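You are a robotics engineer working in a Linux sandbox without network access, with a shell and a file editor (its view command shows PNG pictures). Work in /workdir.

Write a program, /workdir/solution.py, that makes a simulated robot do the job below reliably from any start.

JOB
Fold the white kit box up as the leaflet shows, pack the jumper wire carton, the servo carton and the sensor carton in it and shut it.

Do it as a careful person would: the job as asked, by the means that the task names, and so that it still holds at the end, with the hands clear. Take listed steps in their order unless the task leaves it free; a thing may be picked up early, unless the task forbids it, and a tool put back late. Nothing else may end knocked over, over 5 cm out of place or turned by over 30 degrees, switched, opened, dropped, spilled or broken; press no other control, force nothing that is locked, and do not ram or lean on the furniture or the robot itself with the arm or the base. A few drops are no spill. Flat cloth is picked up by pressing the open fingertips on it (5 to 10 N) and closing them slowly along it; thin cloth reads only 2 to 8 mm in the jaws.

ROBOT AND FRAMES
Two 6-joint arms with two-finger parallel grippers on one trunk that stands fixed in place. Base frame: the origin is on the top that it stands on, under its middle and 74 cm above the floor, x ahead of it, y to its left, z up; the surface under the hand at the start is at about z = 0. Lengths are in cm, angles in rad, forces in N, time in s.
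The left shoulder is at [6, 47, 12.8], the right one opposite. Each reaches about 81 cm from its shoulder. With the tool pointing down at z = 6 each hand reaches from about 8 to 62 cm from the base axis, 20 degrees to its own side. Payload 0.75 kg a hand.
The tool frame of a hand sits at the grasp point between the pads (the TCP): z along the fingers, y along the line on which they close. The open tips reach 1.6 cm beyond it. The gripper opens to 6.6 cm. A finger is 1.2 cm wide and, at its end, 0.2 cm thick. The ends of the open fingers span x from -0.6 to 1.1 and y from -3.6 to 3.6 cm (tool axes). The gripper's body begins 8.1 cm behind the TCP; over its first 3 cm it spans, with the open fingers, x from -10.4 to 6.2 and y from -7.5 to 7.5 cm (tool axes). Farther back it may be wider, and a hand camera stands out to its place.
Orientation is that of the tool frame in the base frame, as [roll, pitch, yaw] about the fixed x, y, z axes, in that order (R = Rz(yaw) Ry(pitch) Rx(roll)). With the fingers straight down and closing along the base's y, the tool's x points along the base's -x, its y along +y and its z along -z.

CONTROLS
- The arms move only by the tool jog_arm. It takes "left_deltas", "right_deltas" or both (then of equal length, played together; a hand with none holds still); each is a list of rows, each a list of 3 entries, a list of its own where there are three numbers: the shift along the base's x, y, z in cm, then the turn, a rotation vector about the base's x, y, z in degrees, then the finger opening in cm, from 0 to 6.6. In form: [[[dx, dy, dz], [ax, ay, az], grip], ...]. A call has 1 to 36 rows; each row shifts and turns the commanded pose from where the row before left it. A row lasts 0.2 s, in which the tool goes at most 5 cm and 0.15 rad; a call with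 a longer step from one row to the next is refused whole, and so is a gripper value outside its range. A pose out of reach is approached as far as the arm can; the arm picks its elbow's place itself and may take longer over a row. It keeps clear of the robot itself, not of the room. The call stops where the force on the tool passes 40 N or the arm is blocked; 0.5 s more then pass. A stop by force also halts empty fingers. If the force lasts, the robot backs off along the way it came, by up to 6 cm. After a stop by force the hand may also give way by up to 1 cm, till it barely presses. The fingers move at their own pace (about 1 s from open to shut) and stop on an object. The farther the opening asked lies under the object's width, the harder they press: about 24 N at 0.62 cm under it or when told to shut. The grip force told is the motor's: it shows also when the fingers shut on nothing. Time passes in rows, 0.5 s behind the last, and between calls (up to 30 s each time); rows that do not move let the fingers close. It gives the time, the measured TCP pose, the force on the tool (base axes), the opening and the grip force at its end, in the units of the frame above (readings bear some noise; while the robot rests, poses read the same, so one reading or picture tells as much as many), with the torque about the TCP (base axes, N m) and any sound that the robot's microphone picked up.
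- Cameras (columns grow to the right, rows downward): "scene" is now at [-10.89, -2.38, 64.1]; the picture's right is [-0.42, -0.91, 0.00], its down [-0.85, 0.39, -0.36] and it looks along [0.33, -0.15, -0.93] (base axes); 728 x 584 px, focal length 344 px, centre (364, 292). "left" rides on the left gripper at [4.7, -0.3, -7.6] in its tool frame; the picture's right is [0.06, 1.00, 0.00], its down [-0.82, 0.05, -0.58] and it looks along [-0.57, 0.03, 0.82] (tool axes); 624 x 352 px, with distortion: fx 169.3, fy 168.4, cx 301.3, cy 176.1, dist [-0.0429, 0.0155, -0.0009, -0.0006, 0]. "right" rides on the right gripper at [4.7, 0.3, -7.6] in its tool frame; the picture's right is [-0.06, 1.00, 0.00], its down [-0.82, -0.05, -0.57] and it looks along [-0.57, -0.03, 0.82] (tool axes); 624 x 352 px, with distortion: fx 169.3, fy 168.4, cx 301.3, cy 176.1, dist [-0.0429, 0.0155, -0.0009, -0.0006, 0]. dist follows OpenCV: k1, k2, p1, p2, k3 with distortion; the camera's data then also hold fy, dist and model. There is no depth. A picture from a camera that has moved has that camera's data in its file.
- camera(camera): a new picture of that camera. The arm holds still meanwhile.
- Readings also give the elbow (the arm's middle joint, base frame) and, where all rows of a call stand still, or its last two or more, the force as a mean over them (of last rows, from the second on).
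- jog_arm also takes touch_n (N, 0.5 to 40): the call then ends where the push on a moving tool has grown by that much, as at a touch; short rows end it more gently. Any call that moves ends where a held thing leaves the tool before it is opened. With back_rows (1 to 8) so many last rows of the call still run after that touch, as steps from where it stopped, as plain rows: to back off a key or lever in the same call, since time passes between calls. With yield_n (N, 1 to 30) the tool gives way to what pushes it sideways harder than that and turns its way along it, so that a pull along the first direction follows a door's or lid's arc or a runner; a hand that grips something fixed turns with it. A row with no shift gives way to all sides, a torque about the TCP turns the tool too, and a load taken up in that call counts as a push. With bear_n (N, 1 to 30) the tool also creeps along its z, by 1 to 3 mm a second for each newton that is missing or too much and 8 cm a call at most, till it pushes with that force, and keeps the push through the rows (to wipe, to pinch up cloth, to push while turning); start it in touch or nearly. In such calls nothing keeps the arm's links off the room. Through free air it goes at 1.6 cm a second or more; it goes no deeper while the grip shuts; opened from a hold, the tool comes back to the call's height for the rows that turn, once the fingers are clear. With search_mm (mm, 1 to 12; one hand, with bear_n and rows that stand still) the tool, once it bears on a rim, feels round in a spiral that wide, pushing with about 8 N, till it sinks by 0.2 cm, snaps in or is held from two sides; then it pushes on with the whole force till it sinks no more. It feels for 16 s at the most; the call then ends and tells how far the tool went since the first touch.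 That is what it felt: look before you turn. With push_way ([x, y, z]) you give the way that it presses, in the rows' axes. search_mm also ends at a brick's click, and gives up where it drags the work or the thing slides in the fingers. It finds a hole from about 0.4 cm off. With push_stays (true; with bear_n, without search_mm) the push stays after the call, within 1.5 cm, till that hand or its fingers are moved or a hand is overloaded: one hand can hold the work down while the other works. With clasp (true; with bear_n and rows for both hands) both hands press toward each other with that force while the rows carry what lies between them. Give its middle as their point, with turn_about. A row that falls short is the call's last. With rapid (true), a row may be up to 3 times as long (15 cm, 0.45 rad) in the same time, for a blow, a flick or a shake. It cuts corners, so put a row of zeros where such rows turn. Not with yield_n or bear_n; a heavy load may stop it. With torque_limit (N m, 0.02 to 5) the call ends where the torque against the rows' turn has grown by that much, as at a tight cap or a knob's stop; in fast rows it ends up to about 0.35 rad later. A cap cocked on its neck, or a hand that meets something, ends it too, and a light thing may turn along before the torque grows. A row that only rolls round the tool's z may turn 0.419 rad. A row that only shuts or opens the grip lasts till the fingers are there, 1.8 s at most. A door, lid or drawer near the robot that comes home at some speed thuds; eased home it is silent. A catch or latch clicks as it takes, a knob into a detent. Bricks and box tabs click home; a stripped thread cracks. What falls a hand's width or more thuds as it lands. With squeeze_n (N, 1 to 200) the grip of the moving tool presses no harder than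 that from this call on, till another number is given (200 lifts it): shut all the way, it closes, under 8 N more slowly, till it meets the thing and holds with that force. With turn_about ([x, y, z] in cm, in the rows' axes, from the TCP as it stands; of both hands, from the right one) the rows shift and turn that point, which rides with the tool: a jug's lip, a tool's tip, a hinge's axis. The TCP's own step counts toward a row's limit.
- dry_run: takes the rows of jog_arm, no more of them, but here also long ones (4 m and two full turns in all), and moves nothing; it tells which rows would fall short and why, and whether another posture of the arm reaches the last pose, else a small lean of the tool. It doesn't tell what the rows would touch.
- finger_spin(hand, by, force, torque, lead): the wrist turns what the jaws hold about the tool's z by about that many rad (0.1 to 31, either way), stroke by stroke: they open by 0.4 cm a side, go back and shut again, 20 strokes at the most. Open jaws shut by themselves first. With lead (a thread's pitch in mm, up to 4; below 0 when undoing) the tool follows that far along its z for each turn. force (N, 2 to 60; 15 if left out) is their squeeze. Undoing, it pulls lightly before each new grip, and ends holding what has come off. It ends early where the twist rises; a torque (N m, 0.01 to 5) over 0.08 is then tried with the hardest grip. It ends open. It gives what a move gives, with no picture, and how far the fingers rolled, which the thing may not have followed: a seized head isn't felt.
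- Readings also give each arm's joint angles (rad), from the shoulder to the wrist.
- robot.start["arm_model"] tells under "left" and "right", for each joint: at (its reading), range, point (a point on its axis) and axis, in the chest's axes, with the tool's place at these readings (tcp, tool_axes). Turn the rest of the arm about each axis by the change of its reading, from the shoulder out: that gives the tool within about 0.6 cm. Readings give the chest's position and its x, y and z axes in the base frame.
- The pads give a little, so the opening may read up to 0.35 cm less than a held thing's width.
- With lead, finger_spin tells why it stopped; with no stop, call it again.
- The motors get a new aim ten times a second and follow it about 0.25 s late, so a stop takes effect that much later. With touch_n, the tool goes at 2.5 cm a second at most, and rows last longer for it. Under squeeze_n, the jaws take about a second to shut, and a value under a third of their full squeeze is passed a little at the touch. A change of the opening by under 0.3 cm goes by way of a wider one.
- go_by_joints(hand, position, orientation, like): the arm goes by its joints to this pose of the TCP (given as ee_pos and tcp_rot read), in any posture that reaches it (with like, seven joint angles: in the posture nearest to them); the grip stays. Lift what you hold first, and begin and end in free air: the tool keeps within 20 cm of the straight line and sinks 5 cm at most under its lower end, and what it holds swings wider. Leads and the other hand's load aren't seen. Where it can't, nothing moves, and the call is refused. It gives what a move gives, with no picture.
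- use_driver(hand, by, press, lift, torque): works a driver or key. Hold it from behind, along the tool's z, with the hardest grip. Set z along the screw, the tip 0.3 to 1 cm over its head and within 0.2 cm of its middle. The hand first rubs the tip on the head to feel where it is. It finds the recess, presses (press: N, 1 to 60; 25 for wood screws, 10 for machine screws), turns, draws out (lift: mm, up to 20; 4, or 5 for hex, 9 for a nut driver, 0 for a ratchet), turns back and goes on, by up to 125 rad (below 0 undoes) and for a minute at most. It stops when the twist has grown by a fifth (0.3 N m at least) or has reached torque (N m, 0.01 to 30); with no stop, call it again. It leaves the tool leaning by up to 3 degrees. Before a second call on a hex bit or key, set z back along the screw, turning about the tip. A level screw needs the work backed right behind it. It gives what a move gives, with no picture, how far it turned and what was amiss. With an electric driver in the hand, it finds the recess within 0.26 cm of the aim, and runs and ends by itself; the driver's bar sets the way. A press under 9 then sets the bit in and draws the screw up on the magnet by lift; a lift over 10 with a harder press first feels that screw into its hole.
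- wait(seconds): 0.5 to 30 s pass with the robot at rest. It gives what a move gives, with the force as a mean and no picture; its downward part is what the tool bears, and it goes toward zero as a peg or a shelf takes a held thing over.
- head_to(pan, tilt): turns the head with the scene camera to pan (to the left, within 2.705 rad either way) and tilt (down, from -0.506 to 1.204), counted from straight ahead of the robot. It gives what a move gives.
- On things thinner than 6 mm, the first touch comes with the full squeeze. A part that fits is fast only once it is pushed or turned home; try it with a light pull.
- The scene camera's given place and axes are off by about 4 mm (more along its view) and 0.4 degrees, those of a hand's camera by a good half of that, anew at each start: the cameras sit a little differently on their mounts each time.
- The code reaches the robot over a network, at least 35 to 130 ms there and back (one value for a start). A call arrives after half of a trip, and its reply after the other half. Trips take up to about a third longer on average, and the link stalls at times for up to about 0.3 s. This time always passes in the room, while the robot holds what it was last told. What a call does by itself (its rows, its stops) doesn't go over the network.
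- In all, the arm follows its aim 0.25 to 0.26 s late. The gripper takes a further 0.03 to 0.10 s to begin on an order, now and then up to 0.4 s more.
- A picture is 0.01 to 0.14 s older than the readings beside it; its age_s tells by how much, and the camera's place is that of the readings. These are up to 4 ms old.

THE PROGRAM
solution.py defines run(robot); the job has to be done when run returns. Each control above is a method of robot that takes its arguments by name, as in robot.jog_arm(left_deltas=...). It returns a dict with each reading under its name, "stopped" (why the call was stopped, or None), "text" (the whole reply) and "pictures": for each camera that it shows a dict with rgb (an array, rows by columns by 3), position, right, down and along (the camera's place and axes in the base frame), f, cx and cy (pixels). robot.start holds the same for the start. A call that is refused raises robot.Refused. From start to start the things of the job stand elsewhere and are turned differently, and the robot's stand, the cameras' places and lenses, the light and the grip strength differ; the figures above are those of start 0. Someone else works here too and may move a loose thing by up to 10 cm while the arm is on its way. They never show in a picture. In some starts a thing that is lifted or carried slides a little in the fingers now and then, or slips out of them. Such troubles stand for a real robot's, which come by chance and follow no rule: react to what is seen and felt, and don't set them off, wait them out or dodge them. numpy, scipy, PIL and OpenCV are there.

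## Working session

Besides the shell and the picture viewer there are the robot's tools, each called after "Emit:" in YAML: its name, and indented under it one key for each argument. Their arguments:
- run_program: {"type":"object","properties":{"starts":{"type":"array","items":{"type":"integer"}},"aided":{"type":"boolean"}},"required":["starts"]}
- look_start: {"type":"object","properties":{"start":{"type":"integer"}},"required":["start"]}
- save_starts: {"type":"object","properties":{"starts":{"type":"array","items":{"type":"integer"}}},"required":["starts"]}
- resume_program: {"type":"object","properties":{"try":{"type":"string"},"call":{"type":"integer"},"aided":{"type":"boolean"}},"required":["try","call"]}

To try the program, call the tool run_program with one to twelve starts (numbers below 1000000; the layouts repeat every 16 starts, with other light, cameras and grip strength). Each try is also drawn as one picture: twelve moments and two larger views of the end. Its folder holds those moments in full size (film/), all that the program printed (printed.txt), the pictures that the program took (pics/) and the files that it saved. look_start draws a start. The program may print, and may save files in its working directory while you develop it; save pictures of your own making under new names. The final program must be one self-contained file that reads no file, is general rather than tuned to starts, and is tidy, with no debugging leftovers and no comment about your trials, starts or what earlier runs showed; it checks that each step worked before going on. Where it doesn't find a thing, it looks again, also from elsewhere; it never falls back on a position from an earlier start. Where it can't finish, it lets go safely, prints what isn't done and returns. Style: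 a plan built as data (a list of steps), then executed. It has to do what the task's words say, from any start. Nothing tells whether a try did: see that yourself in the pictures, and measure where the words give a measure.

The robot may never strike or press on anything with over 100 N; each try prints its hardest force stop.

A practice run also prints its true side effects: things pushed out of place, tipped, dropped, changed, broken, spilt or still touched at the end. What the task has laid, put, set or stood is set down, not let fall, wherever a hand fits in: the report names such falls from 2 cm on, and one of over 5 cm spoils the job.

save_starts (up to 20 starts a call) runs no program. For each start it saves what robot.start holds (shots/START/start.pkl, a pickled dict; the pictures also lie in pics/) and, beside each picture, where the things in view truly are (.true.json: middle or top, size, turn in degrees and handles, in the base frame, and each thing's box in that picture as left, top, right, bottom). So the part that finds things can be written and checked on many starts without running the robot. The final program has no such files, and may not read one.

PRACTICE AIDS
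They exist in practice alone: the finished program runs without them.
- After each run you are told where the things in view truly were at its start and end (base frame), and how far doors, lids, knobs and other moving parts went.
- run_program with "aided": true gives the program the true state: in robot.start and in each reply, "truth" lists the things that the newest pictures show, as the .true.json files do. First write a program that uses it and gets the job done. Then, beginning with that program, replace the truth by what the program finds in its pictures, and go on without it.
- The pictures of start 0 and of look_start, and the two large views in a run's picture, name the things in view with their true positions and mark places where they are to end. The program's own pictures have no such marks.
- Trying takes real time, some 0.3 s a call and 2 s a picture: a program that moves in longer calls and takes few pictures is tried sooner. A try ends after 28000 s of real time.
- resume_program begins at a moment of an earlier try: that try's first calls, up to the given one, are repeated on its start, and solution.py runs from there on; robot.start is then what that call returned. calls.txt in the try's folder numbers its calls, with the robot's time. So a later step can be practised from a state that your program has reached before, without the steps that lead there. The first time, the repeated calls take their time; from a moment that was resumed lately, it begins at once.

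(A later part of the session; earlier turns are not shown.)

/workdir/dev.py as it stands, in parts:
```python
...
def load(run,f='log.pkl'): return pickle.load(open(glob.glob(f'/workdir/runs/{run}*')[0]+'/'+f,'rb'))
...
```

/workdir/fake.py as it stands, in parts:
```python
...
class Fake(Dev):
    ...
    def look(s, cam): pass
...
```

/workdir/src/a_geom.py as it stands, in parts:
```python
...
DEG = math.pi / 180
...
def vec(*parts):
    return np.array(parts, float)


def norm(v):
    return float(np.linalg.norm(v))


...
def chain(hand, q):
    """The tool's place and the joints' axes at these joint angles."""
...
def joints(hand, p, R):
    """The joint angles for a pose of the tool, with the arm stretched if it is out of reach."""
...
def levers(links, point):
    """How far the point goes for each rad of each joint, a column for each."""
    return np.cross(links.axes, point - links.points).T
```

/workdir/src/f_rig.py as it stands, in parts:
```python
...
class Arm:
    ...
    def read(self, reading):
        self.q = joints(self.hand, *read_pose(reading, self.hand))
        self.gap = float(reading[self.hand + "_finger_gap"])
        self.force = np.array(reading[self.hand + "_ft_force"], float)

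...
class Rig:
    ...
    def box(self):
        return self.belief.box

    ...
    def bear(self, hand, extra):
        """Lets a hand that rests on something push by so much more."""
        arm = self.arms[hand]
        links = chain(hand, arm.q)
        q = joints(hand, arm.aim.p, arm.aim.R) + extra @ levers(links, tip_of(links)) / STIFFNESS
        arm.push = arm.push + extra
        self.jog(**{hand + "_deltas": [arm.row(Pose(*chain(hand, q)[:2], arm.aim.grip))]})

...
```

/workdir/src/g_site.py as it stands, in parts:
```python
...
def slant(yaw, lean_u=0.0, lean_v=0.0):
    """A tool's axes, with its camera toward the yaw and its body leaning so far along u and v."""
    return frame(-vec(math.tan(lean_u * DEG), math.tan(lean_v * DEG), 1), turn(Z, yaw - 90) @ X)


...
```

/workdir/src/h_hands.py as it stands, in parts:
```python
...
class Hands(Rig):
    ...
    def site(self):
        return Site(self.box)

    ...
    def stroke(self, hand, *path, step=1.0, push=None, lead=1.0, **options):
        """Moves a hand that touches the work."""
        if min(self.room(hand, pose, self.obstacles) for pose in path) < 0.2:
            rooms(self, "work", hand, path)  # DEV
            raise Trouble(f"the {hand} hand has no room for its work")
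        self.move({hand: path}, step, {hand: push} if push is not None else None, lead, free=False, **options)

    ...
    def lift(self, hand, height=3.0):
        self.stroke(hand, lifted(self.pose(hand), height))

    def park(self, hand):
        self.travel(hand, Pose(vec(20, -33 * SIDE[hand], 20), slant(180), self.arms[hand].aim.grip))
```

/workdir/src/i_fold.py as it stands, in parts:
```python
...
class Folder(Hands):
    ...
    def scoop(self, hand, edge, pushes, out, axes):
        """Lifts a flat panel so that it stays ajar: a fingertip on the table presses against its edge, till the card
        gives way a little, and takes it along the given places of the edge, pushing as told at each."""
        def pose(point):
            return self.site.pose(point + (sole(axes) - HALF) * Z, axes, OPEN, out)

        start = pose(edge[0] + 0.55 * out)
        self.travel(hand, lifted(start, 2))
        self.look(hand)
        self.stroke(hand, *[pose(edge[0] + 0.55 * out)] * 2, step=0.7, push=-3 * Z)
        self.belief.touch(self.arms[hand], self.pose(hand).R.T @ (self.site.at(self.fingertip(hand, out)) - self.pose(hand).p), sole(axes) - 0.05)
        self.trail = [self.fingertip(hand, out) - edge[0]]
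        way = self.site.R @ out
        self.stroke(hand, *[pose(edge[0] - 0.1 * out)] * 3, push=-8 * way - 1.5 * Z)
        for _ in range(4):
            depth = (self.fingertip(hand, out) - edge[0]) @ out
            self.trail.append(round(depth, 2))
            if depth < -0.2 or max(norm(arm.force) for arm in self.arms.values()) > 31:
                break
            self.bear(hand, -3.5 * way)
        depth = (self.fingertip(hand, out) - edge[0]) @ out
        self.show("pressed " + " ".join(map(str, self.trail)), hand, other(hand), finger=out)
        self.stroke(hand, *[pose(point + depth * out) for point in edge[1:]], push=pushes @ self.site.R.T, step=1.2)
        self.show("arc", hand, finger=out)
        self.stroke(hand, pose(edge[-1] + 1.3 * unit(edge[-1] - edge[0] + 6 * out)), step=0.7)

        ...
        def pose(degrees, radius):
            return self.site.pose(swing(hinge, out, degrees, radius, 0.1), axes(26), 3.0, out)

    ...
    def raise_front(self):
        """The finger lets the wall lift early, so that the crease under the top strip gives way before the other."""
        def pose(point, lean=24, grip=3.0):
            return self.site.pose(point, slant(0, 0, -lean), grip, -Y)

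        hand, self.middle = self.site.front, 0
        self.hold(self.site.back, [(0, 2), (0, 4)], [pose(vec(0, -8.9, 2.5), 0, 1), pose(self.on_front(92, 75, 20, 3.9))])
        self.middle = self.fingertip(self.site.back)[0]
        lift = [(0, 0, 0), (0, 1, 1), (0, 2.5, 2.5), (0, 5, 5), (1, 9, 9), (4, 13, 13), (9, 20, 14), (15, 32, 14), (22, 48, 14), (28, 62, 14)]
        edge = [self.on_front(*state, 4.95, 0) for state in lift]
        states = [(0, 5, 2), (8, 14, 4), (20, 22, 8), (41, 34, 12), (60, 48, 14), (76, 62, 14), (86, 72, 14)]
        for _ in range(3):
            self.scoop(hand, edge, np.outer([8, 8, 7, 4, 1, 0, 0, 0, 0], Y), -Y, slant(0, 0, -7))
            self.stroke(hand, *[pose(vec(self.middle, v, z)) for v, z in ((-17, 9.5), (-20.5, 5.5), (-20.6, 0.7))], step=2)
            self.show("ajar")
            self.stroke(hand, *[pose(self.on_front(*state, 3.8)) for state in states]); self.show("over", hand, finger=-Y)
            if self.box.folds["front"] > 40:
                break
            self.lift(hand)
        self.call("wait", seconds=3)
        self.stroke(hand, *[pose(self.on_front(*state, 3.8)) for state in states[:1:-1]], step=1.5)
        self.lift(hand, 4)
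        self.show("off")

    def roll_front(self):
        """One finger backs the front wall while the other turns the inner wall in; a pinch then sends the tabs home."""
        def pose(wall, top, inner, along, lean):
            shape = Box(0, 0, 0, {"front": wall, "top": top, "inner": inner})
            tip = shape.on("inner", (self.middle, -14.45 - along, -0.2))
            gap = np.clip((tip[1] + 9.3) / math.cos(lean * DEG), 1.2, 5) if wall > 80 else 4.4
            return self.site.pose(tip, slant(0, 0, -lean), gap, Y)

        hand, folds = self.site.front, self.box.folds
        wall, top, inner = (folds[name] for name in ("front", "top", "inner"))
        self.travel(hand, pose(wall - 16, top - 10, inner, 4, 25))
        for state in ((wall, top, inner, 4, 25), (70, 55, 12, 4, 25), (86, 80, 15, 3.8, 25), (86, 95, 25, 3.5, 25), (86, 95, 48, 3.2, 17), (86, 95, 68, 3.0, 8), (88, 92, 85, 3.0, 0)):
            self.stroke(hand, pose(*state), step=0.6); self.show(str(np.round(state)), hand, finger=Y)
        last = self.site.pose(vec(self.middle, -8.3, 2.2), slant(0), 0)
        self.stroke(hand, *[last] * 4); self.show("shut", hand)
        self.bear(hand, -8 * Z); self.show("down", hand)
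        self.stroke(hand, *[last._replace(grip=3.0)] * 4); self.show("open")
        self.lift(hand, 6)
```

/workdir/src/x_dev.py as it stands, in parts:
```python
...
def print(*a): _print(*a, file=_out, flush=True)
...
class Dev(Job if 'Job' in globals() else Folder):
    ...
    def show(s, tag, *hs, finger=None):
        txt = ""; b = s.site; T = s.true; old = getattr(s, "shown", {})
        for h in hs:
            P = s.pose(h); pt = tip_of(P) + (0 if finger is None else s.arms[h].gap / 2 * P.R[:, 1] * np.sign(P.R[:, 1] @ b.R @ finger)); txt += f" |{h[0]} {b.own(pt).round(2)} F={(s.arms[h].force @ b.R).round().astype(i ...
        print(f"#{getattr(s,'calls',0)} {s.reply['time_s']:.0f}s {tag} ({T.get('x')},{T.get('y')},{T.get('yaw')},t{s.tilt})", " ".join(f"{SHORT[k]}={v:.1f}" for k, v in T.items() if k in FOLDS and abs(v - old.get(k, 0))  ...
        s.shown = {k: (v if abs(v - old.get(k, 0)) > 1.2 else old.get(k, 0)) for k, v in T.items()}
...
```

Emit:
resume_program:
  try: "044_start13"
  call: 119
  aided: true

```text
start 13: the program ran to its end; ended at 449 s after 38 calls; force stops 1, the hardest at 40 N; side effects: pack box inner is still touched; picture: runs/052_start13/film.png
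truly, at the start (base frame, cm): white kit box middle [18.2, 14.4, 0.2], turned -1.0 degrees; jumper wire carton middle [11.3, -16.4, 0.9], turned -61.0 degrees; white kit box inside top [18.2, 14.6, 0.3], turned -1.0 degrees; servo carton middle [1.3, -18.0, 1.0], turned -139.0 degrees; sensor carton middle [31.7, -15.8, 1.0], turned 161.0 degrees; box leaflet middle [48.7, 17.8, 13.3], turned -70.0 degrees; white kit box right side middle [29.9, 14.3, 0.2], turned to 0.0 degrees (shut 90.0, open 0.0); white kit box right front ear middle [29.8, 3.0, 0.2], turned to -0.0 degrees (shut 90.0, open 0.0); white kit box inner wall middle [18.0, -2.5, 0.2], turned to -0.0 degrees (shut 90.0, open 0.0); white kit box right back ear middle [30.1, 25.5, 0.2], turned to 0.0 degrees (shut 90.0, open 0.0); white kit box front wall middle [18.1, 3.2, 0.2], turned to -0.0 degrees (shut 90.0, open 0.0); white kit box wall top middle [18.0, 0.3, 0.2], turned to -0.0 degrees (shut 90.0, open 0.0); white kit box back wall middle [18.4, 25.7, 0.2], turned to -0.0 degrees (shut 90.0, open 0.0); label printer power button middle [48.1, -40.2, 8.3], slid to -0.0 (shut 0.0, open 0.2); white kit box right lid wing middle [29.2, 36.6, 0.2], turned to 0.0 degrees (shut 90.0, open 0.0); white kit box left side middle [6.5, 14.6, 0.2], turned to 0.0 degrees (shut 90.0, open 0.0)
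truly, at the end (base frame, cm): white kit box middle [22.0, 8.9, 0.2], turned 2.0 degrees; jumper wire carton middle [11.3, -16.4, 0.9], turned -61.0 degrees; white kit box inside top [22.0, 9.1, 0.3], turned 2.0 degrees; servo carton middle [1.3, -18.0, 1.0], turned -139.0 degrees; sensor carton middle [31.7, -15.8, 1.0], turned 161.0 degrees; white kit box inner wall middle [22.5, -8.0, 0.3], turned to 1.0 degrees (shut 90.0, open 0.0); white kit box wall top middle [22.5, -5.2, 0.2], turned to 0.9 degrees (shut 90.0, open 0.0); white kit box front wall middle [22.4, -2.3, 0.2], turned to 0.2 degrees (shut 90.0, open 0.0); white kit box back wall middle [21.7, 20.2, 0.2], turned to 0.1 degrees (shut 90.0, open 0.0); white kit box left back ear middle [15.4, 17.1, 2.8], turned to 89.3 degrees (shut 90.0, open 0.0); white kit box right back ear middle [28.1, 17.5, 2.7], turned to 89.3 degrees (shut 90.0, open 0.0); white kit box left front ear middle [16.0, 0.5, 2.8], turned to 90.9 degrees (shut 90.0, open 0.0); white kit box left side middle [12.8, 8.7, 2.7], turned to 88.2 degrees (shut 90.0, open 0.0); white kit box right side middle [31.2, 9.2, 2.7], turned to 90.0 degrees (shut 90.0, open 0.0); white kit box right front ear middle [28.5, 0.8, 2.7], turned to 90.5 degrees (shut 90.0, open 0.0); white kit box lid middle [21.4, 30.9, 0.2], turned to -0.2 degrees (shut 90.0, open 0.0)
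truly, parts that move: white kit box right side turns from 90 (shut) to 0 (open) degrees: 0 at the start, 0 to 90 on the way, 90 at the end; white kit box right front ear turns from 90 (shut) to 0 (open) degrees: -0 at the start, -0 to 90.5 on the way, 90.5 at the end; white kit box inner wall turns from 90 (shut) to 0 (open) degrees: -0 at the start, -0 to 3.1 on the way, 1 at the end; white kit box right back ear turns from 90 (shut) to 0 (open) degrees: 0 at the start, 0 to 89.4 on the way, 89.3 at the end; white kit box front wall turns from 90 (shut) to 0 (open) degrees: -0 at the start, -0 to 4.7 on the way, 0.2 at the end; white kit box wall top turns from 90 (shut) to 0 (open) degrees: -0 at the start, -0.1 to 3.6 on the way, 0.9 at the end; white kit box back wall turns from 90 (shut) to 0 (open) degrees: -0 at the start, -0 to 0.2 on the way, 0.1 at the end; label printer power button slides from 0 (shut) to 2 (open) mm: -0 at the start, -0 to -0 on the way, -0 at the end
```

```bash
cd /workdir; ./last
```

```text
== /workdir/runs/052_start13
resumed 397.7 397.9
   hold room 1.7 [0.   4.   0.58]
8 0 (8, 8, 8, 6) [ 1.  3. 21.] [ -6. -27.  10.] depth 0.04 end [-0.09 -0.36 -0.7 ] [  0. -11.  -9.] [3.8, 2.7, 2.3]
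8 2 (8, 8, 7, 4) [ 2.  5. 20.] [ -4. -29.  11.] depth 0.06 end [-0.15 -0.29 -0.84] [-1. -9. -8.] [4.4, 2.6, 2.2]
8 2 (15, 14, 11, 7) [ 1.  5. 21.] [ -3. -30.  13.] depth 0.05 end [-0.08 -0.23 -0.6 ] [  0. -11.  -8.] [4.7, 3.6, 3.1]
14 0 (14, 14, 11, 7) [ 2.  6. 19.] [ -6. -36.  13.] depth 0.06 end [-0.09 -0.22 -0.77] [ -1. -13.  -8.] [4.0, 3.2, 2.8]
8 0 (8, 8, 8, 6) [ 1.  5. 18.] [ -6. -24.   7.] depth 0.04 end [-0.15 -0.23 -0.71] [ -1. -11.  -8.] [4.3, 3.3, 2.9]
   ! 449.1 ['stopped in row 1 (right hand): the force on the tool passed its limit at 40 N (the readings are from after the stop); the commanded pose is now the me']
olution.py", line 1177, in experiment
    for _ in range(bears): A.bear(hand, -3.5 * way)
  File "solution.py", line 1142, in bear
    def bear(s, *a): super().bear(*a); s.mark()
  File "solution.py", line 752, in bear
    self.jog(**{hand + "_deltas": [arm.row(Pose(*chain(hand, q)[:2], arm.aim.grip))]})
  File "solution.py", line 735, in jog
    raise Trouble(f"a move was stopped ({stopped})")
<run_path>.Trouble: a move was stopped (stopped in row 1 (right hand): the force on the tool passed its limit at 40 N (the readings are from after the stop); the commanded pose is now the measured one)
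```

```bash
cd /workdir; cat > /tmp/t3.py <<'E'
exec(open('/workdir/dev.py').read())
H=load(sys.argv[1],'state.pkl'); h=sys.argv[4]; last=None
for t,d in H:
    a=d['arms'][h]; c=chain(h,a['q']); aim=a['aim']; aim=aim[2] if isinstance(aim[0],str) else aim
    if float(sys.argv[2])<=t<=float(sys.argv[3]) and (last is None or norm(last-a['q'])>1e-3):
        dq=(joints(h,aim[0],aim[1])-a['q'])/DEG
        lead=(a['servo'][:6]*a['way']-a['servo'][6:12]*levers(c,c.p)[2]/40)/DEG
        print(f"{t:.0f} z={c.p[2]:.2f} way={a['way'].round(1)[1:5]} dq={dq[1:5]} model={lead[1:5]} F={a['force'].round()} push={a['push'].round()}")
    last=a['q']
print(a['servo'][:12]/DEG, np.sqrt(np.diag(a['P']))[:12]/DEG)
E
python3 /tmp/t3.py 052 385 425 right
```

```text
387 z=8.13 way=[-1. -1.  1.  1.] dq=[-2.92 -0.42  0.    0.08] model=[-2.17 -0.66  0.19  0.3 ] F=[-2. -3. -9.] push=[0. 0. 0.]
396 z=19.67 way=[-1.  1.  1.  1.] dq=[-1.02 -0.03 -0.05  0.37] model=[-1.41  0.25  0.19  0.3 ] F=[6. 6. 2.] push=[0. 0. 0.]
398 z=19.65 way=[0. 0. 0. 0.] dq=[-0.42 -0.28 -0.03 -0.02] model=[-0.48 -0.21  0.01  0.  ] F=[2. 1. 2.] push=[0. 0. 0.]
399 z=19.62 way=[0. 0. 0. 0.] dq=[-0.45 -0.32  0.01  0.01] model=[-0.48 -0.21  0.01  0.  ] F=[2. 1. 3.] push=[0. 0. 0.]
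401 z=19.61 way=[0. 0. 0. 0.] dq=[-0.46 -0.34  0.01  0.03] model=[-0.48 -0.21  0.01  0.  ] F=[2. 1. 2.] push=[0. 0. 0.]
408 z=3.63 way=[ 1. -1.  1. -1.] dq=[-0.47 -0.58  0.15 -0.19] model=[-0.13 -0.65  0.2  -0.32] F=[ -5. -11.   1.] push=[0. 0. 0.]
410 z=1.91 way=[ 1.  1.  1. -1.] dq=[ 0.13  0.61  0.09 -0.39] model=[-0.13  0.28  0.2  -0.32] F=[ 1.  3. 21.] push=[ 0.  0. -3.]
411 z=1.89 way=[ 1. -1. -1.  1.] dq=[-0.04 -1.09  0.94 -0.67] model=[-0.14 -0.64 -0.16  0.27] F=[ -6. -27.  10.] push=[-0.  8. -2.]
413 z=3.04 way=[-1. -1. -1.  1.] dq=[-2.67 -1.33  0.69  0.11] model=[-1.96 -0.65 -0.16  0.28] F=[  0. -11.  -9.] push=[-0.  6. -0.]
414 z=3.30 way=[-1.  1.  1. -1.] dq=[-2.5   0.39  0.32  0.04] model=[-1.94  0.27  0.2  -0.32] F=[ 6. 13. -2.] push=[0. 0. 0.]
415 z=3.86 way=[-1. -1.  1.  1.] dq=[-1.94 -0.56  0.25  0.19] model=[-1.95 -0.65  0.2   0.27] F=[-2. -5. -7.] push=[0. 0. 0.]
416 z=1.89 way=[ 1.  1.  1. -1.] dq=[ 0.24  0.41  0.26 -0.48] model=[-0.13  0.27  0.2  -0.32] F=[ 2.  5. 20.] push=[ 0.  0. -3.]
418 z=1.90 way=[ 1. -1.  1.  1.] dq=[-0.25 -0.71  0.86 -1.28] model=[-0.14 -0.64  0.2   0.28] F=[ -5. -25.  10.] push=[-0.  8. -2.]
418 z=1.90 way=[ 1. -1.  1.  1.] dq=[-0.32 -0.93  1.15 -1.46] model=[-0.14 -0.64  0.2   0.27] F=[ -4. -23.  13.] push=[-0. 11. -2.]
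419 z=1.90 way=[ 1. -1.  1.  1.] dq=[-0.44 -1.06  1.5  -1.79] model=[-0.14 -0.64  0.2   0.27] F=[ -4. -29.  11.] push=[-1. 15. -2.]
421 z=2.90 way=[-1. -1. -1.  1.] dq=[-2.85 -1.19  0.22  0.23] model=[-1.96 -0.64 -0.16  0.28] F=[-1. -9. -8.] push=[-0.  4. -0.]
422 z=3.23 way=[-1.   1.   0.9 -1. ] dq=[-2.57  0.35  0.14 -0.05] model=[-1.94  0.27  0.19 -0.32] F=[ 6. 14. -3.] push=[0. 0. 0.]
423 z=3.89 way=[-1.  -1.  -0.8  1. ] dq=[-2.06 -0.31 -0.06  0.06] model=[-1.95 -0.63 -0.13  0.27] F=[-1. -7. -6.] push=[0. 0. 0.]
424 z=1.91 way=[ 1.  1.  1. -1.] dq=[ 0.05  0.75  0.05 -0.87] model=[-0.14  0.27  0.2  -0.32] F=[ 1.  5. 21.] push=[ 0.  0. -3.]
[ 0.18  0.9   0.43  0.17  0.3   0.21  0.   -1.01 -0.26 -0.8  -0.53  0.  ] [0.03 0.07 0.06 0.04 0.04 0.04 0.   0.07 0.09 0.29 0.28 0.  ]
```

```bash
cd /workdir
sed -i 's/np.outer(\[8, 8, 7, 4, 1, 0, 0, 0, 0\], Y)/np.outer([8, 8, 8, 7, 5, 4, 4, 4, 4], Y)/; s/if depth < -0.2 or max(norm(arm.force) for arm in self.arms.values()) > 31/if depth < -0.2 or max(norm(arm.force) for arm in self.arms.values()) > 27/; s/\[(0, 2), (0, 4)\], \[pose(vec/[(0, 4)], [pose(vec/' src/i_fold.py
cp runs/044_start13/state.pkl state.pkl; ./mk e17
```

```text
(no output)
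```

Emit:
resume_program:
  try: "044_start13"
  call: 119
  aided: true

```text
start 13: the program ran to its end; ended at 473 s after 37 calls; force stops 0; side effects: none; picture: runs/053_start13/film.png
truly, at the start (base frame, cm): white kit box middle [18.2, 14.4, 0.2], turned -1.0 degrees; jumper wire carton middle [11.3, -16.4, 0.9], turned -61.0 degrees; white kit box inside top [18.2, 14.6, 0.3], turned -1.0 degrees; servo carton middle [1.3, -18.0, 1.0], turned -139.0 degrees; sensor carton middle [31.7, -15.8, 1.0], turned 161.0 degrees; box leaflet middle [48.7, 17.8, 13.3], turned -70.0 degrees; white kit box right side middle [29.9, 14.3, 0.2], turned to 0.0 degrees (shut 90.0, open 0.0); white kit box right front ear middle [29.8, 3.0, 0.2], turned to -0.0 degrees (shut 90.0, open 0.0); white kit box inner wall middle [18.0, -2.5, 0.2], turned to -0.0 degrees (shut 90.0, open 0.0); white kit box right back ear middle [30.1, 25.5, 0.2], turned to 0.0 degrees (shut 90.0, open 0.0); white kit box front wall middle [18.1, 3.2, 0.2], turned to -0.0 degrees (shut 90.0, open 0.0); white kit box wall top middle [18.0, 0.3, 0.2], turned to -0.0 degrees (shut 90.0, open 0.0); white kit box back wall middle [18.4, 25.7, 0.2], turned to -0.0 degrees (shut 90.0, open 0.0); label printer power button middle [48.1, -40.2, 8.3], slid to -0.0 (shut 0.0, open 0.2); white kit box right lid wing middle [29.2, 36.6, 0.2], turned to 0.0 degrees (shut 90.0, open 0.0); white kit box left side middle [6.5, 14.6, 0.2], turned to 0.0 degrees (shut 90.0, open 0.0)
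truly, at the end (base frame, cm): white kit box middle [21.8, 9.0, 0.2], turned 2.0 degrees; jumper wire carton middle [11.3, -16.4, 0.9], turned -61.0 degrees; white kit box inside top [21.8, 9.2, 0.3], turned 2.0 degrees; servo carton middle [1.3, -18.0, 1.0], turned -139.0 degrees; sensor carton middle [31.7, -15.8, 1.0], turned 161.0 degrees; white kit box lid middle [21.2, 30.9, 0.2], turned to 0.0 degrees (shut 90.0, open 0.0); white kit box lid flap middle [20.9, 41.2, 0.2], turned to 0.0 degrees (shut 90.0, open 0.0); white kit box left lid wing middle [10.5, 31.0, 0.2], turned to 0.3 degrees (shut 90.0, open 0.0); white kit box right lid wing middle [31.8, 31.6, 0.2], turned to 0.1 degrees (shut 90.0, open 0.0); white kit box back wall middle [21.5, 20.2, 0.2], turned to -0.0 degrees (shut 90.0, open 0.0); white kit box left back ear middle [15.3, 17.2, 2.7], turned to 89.3 degrees (shut 90.0, open 0.0); white kit box right back ear middle [27.9, 17.6, 2.7], turned to 89.3 degrees (shut 90.0, open 0.0); white kit box left side middle [12.7, 8.7, 2.7], turned to 90.0 degrees (shut 90.0, open 0.0); white kit box right side middle [31.0, 9.3, 2.7], turned to 90.1 degrees (shut 90.0, open 0.0); label printer power button middle [48.1, -40.2, 8.3], slid to -0.0 (shut 0.0, open 0.2); white kit box wall top middle [22.2, -2.7, 4.5], turned to 56.2 degrees (shut 90.0, open 0.0)
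truly, parts that move: white kit box right side turns from 90 (shut) to 0 (open) degrees: 0 at the start, 0 to 90.1 on the way, 90.1 at the end; white kit box right front ear turns from 90 (shut) to 0 (open) degrees: -0 at the start, -0 to 92.9 on the way, 89.4 at the end; white kit box inner wall turns from 90 (shut) to 0 (open) degrees: -0 at the start, -1.4 to 61.3 on the way, 32.2 at the end; white kit box right back ear turns from 90 (shut) to 0 (open) degrees: 0 at the start, 0 to 89.4 on the way, 89.3 at the end; white kit box front wall turns from 90 (shut) to 0 (open) degrees: -0 at the start, -0 to 90.6 on the way, 51.5 at the end; white kit box wall top turns from 90 (shut) to 0 (open) degrees: -0 at the start, -0.1 to 98 on the way, 56.2 at the end; white kit box back wall turns from 90 (shut) to 0 (open) degrees: -0 at the start, -0 to 0.1 on the way, -0 at the end; label printer power button slides from 0 (shut) to 2 (open) mm: -0 at the start, -0 to -0 on the way, -0 at the end
```

```bash
cd /workdir; ./last
```

```text
== /workdir/runs/053_start13
resumed 397.7 397.9
   hold room 1.2 [0.   4.   0.49]
#126 413s pressed [-0.11 -0.53 -0.15] 0.06 0.04 (21.9,8.9,2.0,t0)   |r [ -0.26 -19.44  -0.02] F=[ -6 -28  10] g=6.6 |l [-0.14  4.18  0.35] F=[-1  6 17] g=0.0
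#127 417s arc (21.9,8.9,2.0,t0) I=-1.4 T=8.1  |r [ -0.41 -11.74   7.82] F=[ -6 -15  -3] g=6.6
#129 420s ajar (21.9,8.9,2.0,t0)  
#130 426s over (21.9,8.9,2.0,t0) fe+=92.9 I=10.1 F=90.6 T=66.2 fe-=93.0  |r [-0.02 -4.66  6.39] F=[ -4 -17   4] g=3.0
#133 434s off (21.9,8.9,2.0,t0) fe+=90.6 I=0.4 F=38.6 T=31.7 fe-=91.0 
#136 438s [39. 32.  0.  4. 25.] (21.9,8.9,2.0,t0) F=42.2  |r [ -0.26 -14.23   7.48] F=[ -6 -12  -1] g=4.4
#137 441s [70 55 12  4 25] (21.9,8.9,2.0,t0) I=1.8 F=84.1 T=41.1  |r [-0.21 -7.32  8.22] F=[ -6 -14  -1] g=4.4
#138 443s [86. 80. 15.  4. 25.] (21.9,8.9,2.0,t0) I=9.1 F=90.5 T=75.1 S-=88.4  |r [-0.09 -4.5   5.75] F=[ -5 -15   4] g=4.9
#139 444s [86. 95. 25.  4. 25.] (21.9,8.9,2.0,t0) T=94.6 S-=89.8  |r [-0.01 -4.81  4.34] F=[2 5 8] g=4.7
   ! 446.1 ['stopped in row 3 (right hand): the held thing left the tool; the commanded pose is now the measured one']
#141 447s [86. 95. 48.  3. 17.] (21.9,8.9,2.0,t0) I=26.1 T=97.6 fe-=89.8  |r [-0.07 -5.74  3.56] F=[1 0 6] g=3.4
#142 448s [86. 95. 68.  3.  8.] (21.9,8.9,2.0,t0) I=47.7  |r [-0.09 -6.74  3.11] F=[ -5 -11   1] g=2.3
#143 449s [88. 92. 85.  3.  0.] (21.9,8.9,2.0,t0) I=60.4  |r [-0.12 -7.31  3.02] F=[ -7 -16   2] g=1.7
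#144 451s shut (21.9,8.9,2.0,t0)   |r [-0.12 -8.19  3.01] F=[ -7 -18   5] g=1.7
#145 452s down (21.9,8.9,2.0,t0)   |r [-0.11 -8.18  3.01] F=[ -6 -13  14] g=1.7
#146 453s open (21.9,8.9,2.0,t0) I=55.0 F=88.6 
#156 473s done (21.8,9.0,2.0,t0) I=32.2 F=51.5 T=56.2 
```

```bash
cd /workdir
python3 - <<'E'
s=open('src/i_fold.py').read()
s=s.replace(", (86, 95, 68, 3.0, 8), (88, 92, 85, 3.0, 0))",", (86, 92, 62, 3.2, 6))")
a=s.index('        last = self.site.pose(vec(self.middle, -8.3, 2.2)')
s=s[:a]+'''        low = lambda grip, z=1.4: self.site.pose(vec(self.middle, -9.1 + max(grip, 1.4) / 2, z), slant(0), grip)
        self.stroke(hand, *[low(4.2, 2.8)] * 3, *[low(4.2)] * 2); self.show("low", hand)
        self.stroke(hand, *[low(g) for g in (3.4, 2.6, 1.8, 1.0, 0, 0)]); self.show("shut", hand)
        for way in (1, -1, -1):
            self.bear(hand, 7 * way * Z); self.show("bear", hand)
        self.stroke(hand, *[low(3.0)] * 4); self.show("open")
        self.lift(hand, 6)
'''
open('src/i_fold.py','w').write(s)
E
cp runs/044_start13/state.pkl state.pkl; ./mk e17
```

```text
(no output)
```

Emit:
resume_program:
  try: "044_start13"
  call: 119
  aided: true

```text
start 13: the program ran to its end; ended at 477 s after 40 calls; force stops 0; side effects: none; picture: runs/054_start13/film.png
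truly, at the start (base frame, cm): white kit box middle [18.2, 14.4, 0.2], turned -1.0 degrees; jumper wire carton middle [11.3, -16.4, 0.9], turned -61.0 degrees; white kit box inside top [18.2, 14.6, 0.3], turned -1.0 degrees; servo carton middle [1.3, -18.0, 1.0], turned -139.0 degrees; sensor carton middle [31.7, -15.8, 1.0], turned 161.0 degrees; box leaflet middle [48.7, 17.8, 13.3], turned -70.0 degrees; white kit box right side middle [29.9, 14.3, 0.2], turned to 0.0 degrees (shut 90.0, open 0.0); white kit box right front ear middle [29.8, 3.0, 0.2], turned to -0.0 degrees (shut 90.0, open 0.0); white kit box inner wall middle [18.0, -2.5, 0.2], turned to -0.0 degrees (shut 90.0, open 0.0); white kit box right back ear middle [30.1, 25.5, 0.2], turned to 0.0 degrees (shut 90.0, open 0.0); white kit box front wall middle [18.1, 3.2, 0.2], turned to -0.0 degrees (shut 90.0, open 0.0); white kit box wall top middle [18.0, 0.3, 0.2], turned to -0.0 degrees (shut 90.0, open 0.0); white kit box back wall middle [18.4, 25.7, 0.2], turned to -0.0 degrees (shut 90.0, open 0.0); label printer power button middle [48.1, -40.2, 8.3], slid to -0.0 (shut 0.0, open 0.2); white kit box right lid wing middle [29.2, 36.6, 0.2], turned to 0.0 degrees (shut 90.0, open 0.0); white kit box left side middle [6.5, 14.6, 0.2], turned to 0.0 degrees (shut 90.0, open 0.0)
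truly, at the end (base frame, cm): white kit box middle [22.0, 9.1, 0.2], turned 2.0 degrees; jumper wire carton middle [11.3, -16.4, 0.9], turned -61.0 degrees; white kit box inside top [22.0, 9.2, 0.3], turned 2.0 degrees; servo carton middle [1.3, -18.0, 1.0], turned -139.0 degrees; sensor carton middle [31.7, -15.8, 1.0], turned 161.0 degrees; white kit box lid middle [21.3, 31.0, 0.2], turned to -0.0 degrees (shut 90.0, open 0.0); white kit box lid flap middle [21.0, 41.2, 0.2], turned to 0.0 degrees (shut 90.0, open 0.0); white kit box left lid wing middle [10.6, 31.0, 0.2], turned to 0.3 degrees (shut 90.0, open 0.0); white kit box right lid wing middle [32.0, 31.6, 0.2], turned to 0.1 degrees (shut 90.0, open 0.0); white kit box back wall middle [21.6, 20.3, 0.2], turned to -0.0 degrees (shut 90.0, open 0.0); white kit box left back ear middle [15.4, 17.2, 2.7], turned to 89.2 degrees (shut 90.0, open 0.0); white kit box right back ear middle [28.0, 17.6, 2.7], turned to 89.3 degrees (shut 90.0, open 0.0); white kit box left side middle [12.8, 8.8, 2.7], turned to 90.0 degrees (shut 90.0, open 0.0); white kit box right side middle [31.1, 9.3, 2.7], turned to 90.1 degrees (shut 90.0, open 0.0); label printer power button middle [48.1, -40.2, 8.3], slid to -0.0 (shut 0.0, open 0.2); white kit box wall top middle [22.3, -2.6, 4.5], turned to 56.2 degrees (shut 90.0, open 0.0)
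truly, parts that move: white kit box right side turns from 90 (shut) to 0 (open) degrees: 0 at the start, 0 to 90.1 on the way, 90.1 at the end; white kit box right front ear turns from 90 (shut) to 0 (open) degrees: -0 at the start, -0 to 93.7 on the way, 89.5 at the end; white kit box inner wall turns from 90 (shut) to 0 (open) degrees: -0 at the start, -1.2 to 90.2 on the way, 48.3 at the end; white kit box right back ear turns from 90 (shut) to 0 (open) degrees: 0 at the start, 0 to 89.4 on the way, 89.3 at the end; white kit box front wall turns from 90 (shut) to 0 (open) degrees: -0 at the start, -0 to 90.6 on the way, 51.8 at the end; white kit box wall top turns from 90 (shut) to 0 (open) degrees: -0 at the start, -0.1 to 97.7 on the way, 56.2 at the end; white kit box back wall turns from 90 (shut) to 0 (open) degrees: -0 at the start, -0 to 0.4 on the way, -0 at the end; label printer power button slides from 0 (shut) to 2 (open) mm: -0 at the start, -0 to -0 on the way, -0 at the end
```

```bash
cd /workdir; ./last | tail -22
```

```text
resumed 397.7 397.9
   hold room 1.2 [0.   4.   0.49]
#126 413s pressed [-0.01 -0.49 -0.16] 0.04 0.02 (21.9,8.9,2.0,t0)   |r [ -0.25 -19.42   0.01] F=[ -3 -26   8] g=6.6 |l [-0.15  4.17  0.34] F=[-3  3 18] g=0.0
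#127 417s arc (21.9,9.0,2.0,t0) T=7.6  |r [ -0.45 -11.86   7.8 ] F=[ -5 -17  -4] g=6.6
#129 420s ajar (21.9,8.9,2.0,t0)  
#130 426s over (21.9,9.0,2.0,t0) fe+=93.7 I=10.2 F=90.6 T=66.0 fe-=93.8  |r [-0.07 -4.79  6.39] F=[ -5 -18   3] g=3.0
#133 434s off (21.9,9.0,2.0,t0) fe+=90.6 I=0.6 F=38.7 T=31.2 fe-=91.0 
#136 438s [39. 31.  1.  4. 25.] (22.0,8.9,2.0,t0) F=42.0  |r [ -0.32 -14.33   7.41] F=[ -6 -11  -2] g=4.4
#137 441s [70 55 12  4 25] (22.0,8.9,2.0,t0) I=1.9 F=84.7 T=40.8  |r [-0.29 -7.27  8.23] F=[ -6 -14  -1] g=4.4
#138 443s [86. 80. 15.  4. 25.] (22.0,8.9,2.0,t0) I=9.3 F=90.5 T=75.6 S-=88.4  |r [-0.21 -4.49  5.76] F=[ -5 -14   4] g=4.9
#139 444s [86. 95. 25.  4. 25.] (22.0,8.9,2.0,t0) T=95.0 S-=89.9  |r [-0.11 -4.81  4.35] F=[2 5 8] g=4.7
   ! 445.8 ['stopped in row 3 (right hand): the held thing left the tool; the commanded pose is now the measured one']
#141 447s [86. 95. 48.  3. 17.] (22.0,8.9,2.0,t0) I=25.4 T=97.3 fe-=89.7  |r [-0.17 -5.83  3.68] F=[ -5 -12   2] g=3.4
   ! 448.5 ['stopped in row 4 (right hand): the held thing left the tool; the commanded pose is now the measured one']
#143 449s [86. 92. 62.  3.  6.] (22.0,8.9,2.0,t0) I=34.0  |r [-0.22 -6.32  3.51] F=[ -6 -16   2] g=2.8
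#144 451s low (22.0,8.9,2.0,t0) I=35.2  |r [-0.1  -6.96  2.09] F=[-1 -3  6] g=4.2
#145 454s shut (22.0,9.0,2.0,t0) I=84.8 F=88.7 T=81.8  |r [-0.03 -8.22  1.74] F=[ 1  7 -5] g=1.7
#146 455s bear (22.0,9.0,2.0,t0) I=87.2 T=80.2  |r [-0.04 -8.24  1.79] F=[ 2  5 -9] g=1.6
#147 456s bear (22.0,9.0,2.0,t0) I=88.6  |r [-0.04 -8.28  1.74] F=[ 4 11 -4] g=1.6
#148 456s bear (22.0,9.0,2.0,t0) I=90.2 T=78.3  |r [-0.04 -8.3   1.75] F=[ 2  5 -1] g=1.6
#149 458s open (22.0,9.0,2.0,t0) I=73.2 
#159 477s done (22.0,9.1,2.0,t0) I=48.3 F=51.8 T=56.2 
```

```bash
cd /workdir
python3 - <<'E'
s=open('src/i_fold.py').read()
a=s.index('        low = lambda grip')
s=s[:a]+'''        low = lambda grip, z=1.4, lean=0: self.site.pose(vec(self.middle, -9.0 + max(grip, 1.4) / 2, z), slant(0, 0, lean), grip)
        self.stroke(hand, *[low(4.2, 2.8)] * 3, *[low(4.2, lean=5)] * 2); self.show("low", hand)
        self.stroke(hand, *[low(g, lean=5) for g in (3.4, 2.6, 1.8, 1.0, 0, 0)]); self.show("shut", hand)
        for lean in (-4, -12, -3, 7, -12, 7):
            self.stroke(hand, *[low(0, lean=lean)] * 2); self.show(f"rock {lean}", hand)
            if self.box.folds["top"] > 85 and self.box.folds["inner"] > 85: break
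        self.stroke(hand, *[low(3.0)] * 4); self.show("open")
        self.lift(hand, 6)
'''
open('src/i_fold.py','w').write(s)
E
cp runs/044_start13/state.pkl state.pkl; ./mk e17
```

```text
(no output)
```

Emit:
resume_program:
  try: "044_start13"
  call: 119
  aided: true

```text
start 13: the program ran to its end; ended at 449 s after 23 calls; force stops 0; side effects: pack box is still touched; pack box front is still touched; pack box inner is still touched; picture: runs/055_start13/film.png
truly, at the start (base frame, cm): white kit box middle [18.2, 14.4, 0.2], turned -1.0 degrees; jumper wire carton middle [11.3, -16.4, 0.9], turned -61.0 degrees; white kit box inside top [18.2, 14.6, 0.3], turned -1.0 degrees; servo carton middle [1.3, -18.0, 1.0], turned -139.0 degrees; sensor carton middle [31.7, -15.8, 1.0], turned 161.0 degrees; box leaflet middle [48.7, 17.8, 13.3], turned -70.0 degrees; white kit box right side middle [29.9, 14.3, 0.2], turned to 0.0 degrees (shut 90.0, open 0.0); white kit box right front ear middle [29.8, 3.0, 0.2], turned to -0.0 degrees (shut 90.0, open 0.0); white kit box inner wall middle [18.0, -2.5, 0.2], turned to -0.0 degrees (shut 90.0, open 0.0); white kit box right back ear middle [30.1, 25.5, 0.2], turned to 0.0 degrees (shut 90.0, open 0.0); white kit box front wall middle [18.1, 3.2, 0.2], turned to -0.0 degrees (shut 90.0, open 0.0); white kit box wall top middle [18.0, 0.3, 0.2], turned to -0.0 degrees (shut 90.0, open 0.0); white kit box back wall middle [18.4, 25.7, 0.2], turned to -0.0 degrees (shut 90.0, open 0.0); label printer power button middle [48.1, -40.2, 8.3], slid to -0.0 (shut 0.0, open 0.2); white kit box right lid wing middle [29.2, 36.6, 0.2], turned to 0.0 degrees (shut 90.0, open 0.0);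 white kit box left side middle [6.5, 14.6, 0.2], turned to 0.0 degrees (shut 90.0, open 0.0)
truly, at the end (base frame, cm): white kit box middle [22.0, 9.0, 0.2], turned 2.0 degrees; jumper wire carton middle [11.3, -16.4, 0.9], turned -61.0 degrees; white kit box inside top [22.0, 9.1, 0.3], turned 2.0 degrees; servo carton middle [1.3, -18.0, 1.0], turned -139.0 degrees; sensor carton middle [31.7, -15.8, 1.0], turned 161.0 degrees; white kit box wall top middle [22.2, 0.7, 5.2], turned to 97.8 degrees (shut 90.0, open 0.0); white kit box inner wall middle [22.2, 2.7, 3.3], turned to 39.8 degrees (shut 90.0, open 0.0); white kit box front wall middle [22.2, 0.3, 2.7], turned to 90.5 degrees (shut 90.0, open 0.0); white kit box left front ear middle [16.0, 0.5, 2.7], turned to 90.0 degrees (shut 90.0, open 0.0); white kit box left back ear middle [15.4, 17.1, 2.7], turned to 89.3 degrees (shut 90.0, open 0.0); white kit box back wall middle [21.6, 20.2, 0.2], turned to 0.1 degrees (shut 90.0, open 0.0); white kit box right front ear middle [28.4, 0.8, 2.7], turned to 90.0 degrees (shut 90.0, open 0.0); white kit box right back ear middle [28.0, 17.5, 2.7], turned to 89.3 degrees (shut 90.0, open 0.0); white kit box left side middle [12.8, 8.7, 2.7], turned to 90.1 degrees (shut 90.0, open 0.0); white kit box right side middle [31.1, 9.2, 2.7], turned to 90.1 degrees (shut 90.0, open 0.0); white kit box lid middle [21.3, 30.9, 0.2], turned to -0.1 degrees (shut 90.0, open 0.0)
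truly, parts that move: white kit box right side turns from 90 (shut) to 0 (open) degrees: 0 at the start, 0 to 90.1 on the way, 90.1 at the end; white kit box right front ear turns from 90 (shut) to 0 (open) degrees: -0 at the start, -0 to 93.2 on the way, 90 at the end; white kit box inner wall turns from 90 (shut) to 0 (open) degrees: -0 at the start, -1.6 to 39.8 on the way, 39.8 at the end; white kit box right back ear turns from 90 (shut) to 0 (open) degrees: 0 at the start, 0 to 89.4 on the way, 89.3 at the end; white kit box front wall turns from 90 (shut) to 0 (open) degrees: -0 at the start, -0 to 90.6 on the way, 90.5 at the end; white kit box wall top turns from 90 (shut) to 0 (open) degrees: -0 at the start, -0.1 to 98.3 on the way, 97.8 at the end; white kit box back wall turns from 90 (shut) to 0 (open) degrees: -0 at the start, -0 to 0.2 on the way, 0.1 at the end; label printer power button slides from 0 (shut) to 2 (open) mm: -0 at the start, -0 to -0 on the way, -0 at the end
```

```bash
cd /workdir; ./last | tail -14
```

```text
   ! 448.0 ['stopped in row 4 (right hand): the held thing left the tool; the commanded pose is now the measured one']
#142 449s [86. 92. 62.  3.  6.] (22.0,9.0,2.0,t0) I=39.8  |r [ 0.01 -6.28  3.05] F=[-2 -6  0] g=2.8
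   room work hands 0.1 trunk 9.0 spare 0.46
Traceback (most recent call last):
  File "solution.py", line 1160, in run
    try: experiment(A)
  File "solution.py", line 1171, in experiment
    A.raise_front(); A.look(F); A.roll_front(); A.look(F); A.park(F); A.lift(L); A.park(L); A.look("scene"); A.show("done")
  File "solution.py", line 1069, in roll_front
    self.stroke(hand, *[low(4.2, 2.8)] * 3, *[low(4.2, lean=5)] * 2); self.show("low", hand)
  File "solution.py", line 879, in stroke
    raise Trouble(f"the {hand} hand has no room for its work")
<run_path>.Trouble: the right hand has no room for its work
```

```bash
cd /workdir; python3 - <<'E'
s=open('src/i_fold.py').read()
s=s.replace("        low = lambda grip","        self.lift(self.site.back); self.park(self.site.back)\n        low = lambda grip")
open('src/i_fold.py','w').write(s)
E
cat > exp/e17.py <<'E'
def experiment(A):
    S = A.site; F, L = S.front, S.back
    A.raise_front(); A.look(F); A.roll_front(); A.look(F); A.park(F); A.look("scene"); A.show("done")
E
cp runs/044_start13/state.pkl state.pkl; ./mk e17; python3 fake.py e17 044 398 2>&1 | tail -3
```

```text
   open
   done
ok 1.0 s
```

Emit:
resume_program:
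  try: "044_start13"
  call: 119
  aided: true

```text
start 13: the program ran to its end; ended at 483 s after 43 calls; force stops 0; side effects: none; picture: runs/056_start13/film.png
truly, at the start (base frame, cm): white kit box middle [18.2, 14.4, 0.2], turned -1.0 degrees; jumper wire carton middle [11.3, -16.4, 0.9], turned -61.0 degrees; white kit box inside top [18.2, 14.6, 0.3], turned -1.0 degrees; servo carton middle [1.3, -18.0, 1.0], turned -139.0 degrees; sensor carton middle [31.7, -15.8, 1.0], turned 161.0 degrees; box leaflet middle [48.7, 17.8, 13.3], turned -70.0 degrees; white kit box right side middle [29.9, 14.3, 0.2], turned to 0.0 degrees (shut 90.0, open 0.0); white kit box right front ear middle [29.8, 3.0, 0.2], turned to -0.0 degrees (shut 90.0, open 0.0); white kit box inner wall middle [18.0, -2.5, 0.2], turned to -0.0 degrees (shut 90.0, open 0.0); white kit box right back ear middle [30.1, 25.5, 0.2], turned to 0.0 degrees (shut 90.0, open 0.0); white kit box front wall middle [18.1, 3.2, 0.2], turned to -0.0 degrees (shut 90.0, open 0.0); white kit box wall top middle [18.0, 0.3, 0.2], turned to -0.0 degrees (shut 90.0, open 0.0); white kit box back wall middle [18.4, 25.7, 0.2], turned to -0.0 degrees (shut 90.0, open 0.0); label printer power button middle [48.1, -40.2, 8.3], slid to -0.0 (shut 0.0, open 0.2); white kit box right lid wing middle [29.2, 36.6, 0.2], turned to 0.0 degrees (shut 90.0, open 0.0); white kit box left side middle [6.5, 14.6, 0.2], turned to 0.0 degrees (shut 90.0, open 0.0)
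truly, at the end (base frame, cm): white kit box middle [21.9, 11.0, 0.2], turned 2.0 degrees; jumper wire carton middle [11.3, -16.4, 0.9], turned -61.0 degrees; white kit box inside top [21.9, 11.2, 0.3], turned 2.0 degrees; servo carton middle [1.3, -18.0, 1.0], turned -139.0 degrees; sensor carton middle [31.7, -15.8, 1.0], turned 161.0 degrees; white kit box lid middle [21.3, 32.9, 0.2], turned to -0.0 degrees (shut 90.0, open 0.0); white kit box left lid wing middle [10.6, 33.0, 0.2], turned to 0.3 degrees (shut 90.0, open 0.0); white kit box lid flap middle [21.0, 43.2, 0.2], turned to 0.7 degrees (shut 90.0, open 0.0); white kit box left back ear middle [15.4, 19.2, 2.7], turned to 88.8 degrees (shut 90.0, open 0.0); white kit box back wall middle [21.6, 22.3, 0.2], turned to 0.0 degrees (shut 90.0, open 0.0); white kit box right lid wing middle [32.0, 33.6, 0.2], turned to -0.1 degrees (shut 90.0, open 0.0); white kit box right back ear middle [28.0, 19.6, 2.7], turned to 88.8 degrees (shut 90.0, open 0.0); white kit box left side middle [12.8, 10.8, 2.7], turned to 90.1 degrees (shut 90.0, open 0.0); white kit box right side middle [31.0, 11.3, 2.7], turned to 90.1 degrees (shut 90.0, open 0.0); label printer power button middle [48.1, -40.2, 8.3], slid to -0.0 (shut 0.0, open 0.2); white kit box wall top middle [22.1, 2.7, 5.3], turned to 80.1 degrees (shut 90.0, open 0.0)
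truly, parts that move: white kit box right side turns from 90 (shut) to 0 (open) degrees: 0 at the start, 0 to 90.1 on the way, 90.1 at the end; white kit box right front ear turns from 90 (shut) to 0 (open) degrees: -0 at the start, -0 to 93.5 on the way, 89.6 at the end; white kit box inner wall turns from 90 (shut) to 0 (open) degrees: -0 at the start, -1.6 to 108.1 on the way, 99 at the end; white kit box right back ear turns from 90 (shut) to 0 (open) degrees: 0 at the start, 0 to 89.4 on the way, 88.8 at the end; white kit box front wall turns from 90 (shut) to 0 (open) degrees: -0 at the start, -0 to 90.6 on the way, 89.5 at the end; white kit box wall top turns from 90 (shut) to 0 (open) degrees: -0 at the start, -0.1 to 97.9 on the way, 80.1 at the end; white kit box back wall turns from 90 (shut) to 0 (open) degrees: -0 at the start, -0.9 to 0.4 on the way, 0 at the end; label printer power button slides from 0 (shut) to 2 (open) mm: -0 at the start, -0 to -0 on the way, -0 at the end
```

```bash
cd /workdir; ./last | tail -14
```

```text
#141 446s [86. 95. 48.  3. 17.] (21.9,8.8,2.0,t0) I=27.7 T=97.9 fe-=89.8  |r [-0.08 -5.68  3.41] F=[-4 -7  0] g=3.4
   ! 447.5 ['stopped in row 3 (right hand): the held thing left the tool; the commanded pose is now the measured one']
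#143 449s [86. 92. 62.  3.  6.] (21.9,8.8,2.0,t0) I=35.5  |r [-0.17 -6.24  3.41] F=[ -6 -13   1] g=2.8
#148 460s low (21.9,9.0,2.0,t0)   |r [-0.08 -7.03  2.15] F=[ -6 -18   2] g=4.2
#149 461s shut (21.9,9.1,2.0,t0) I=68.9 F=88.9 T=92.3  |r [-0.04 -8.11  2.06] F=[ 6 20  2] g=2.0
#150 463s rock -4 (21.9,9.3,2.0,t1) I=105.9 T=70.0  |r [ 0.02 -8.43  2.1 ] F=[ 7 14  2] g=1.1
#151 464s rock -12 (21.9,9.6,2.0,t8) I=107.9 L=-3.0  |r [ 0.06 -8.64  2.11] F=[ 6 13  3] g=1.0
#152 466s rock -3 (21.9,9.8,2.0,t0) L=-0.3  |r [ 0.   -8.56  2.08] F=[ -5 -18   3] g=0.9
#153 467s rock 7 (21.9,10.2,2.0,t0) I=106.0 F=90.4 T=74.2  |r [-0.1  -8.61  2.06] F=[ -6 -20   0] g=0.9
#154 469s rock -12 (21.9,10.6,2.0,t11) L=-4.8  |r [ 0.03 -8.76  2.  ] F=[ 6 14  3] g=0.9
   ! 470.4 ['heard: click, click']
#155 470s rock 7 (21.9,11.0,2.0,t0) I=100.3 T=80.1 L=0.0  |r [-0.08 -8.67  2.04] F=[ -7 -22   0] g=0.9
#156 472s open (21.9,11.0,2.0,t0) I=99.0 
#162 483s done (21.9,11.0,2.0,t0)  
```

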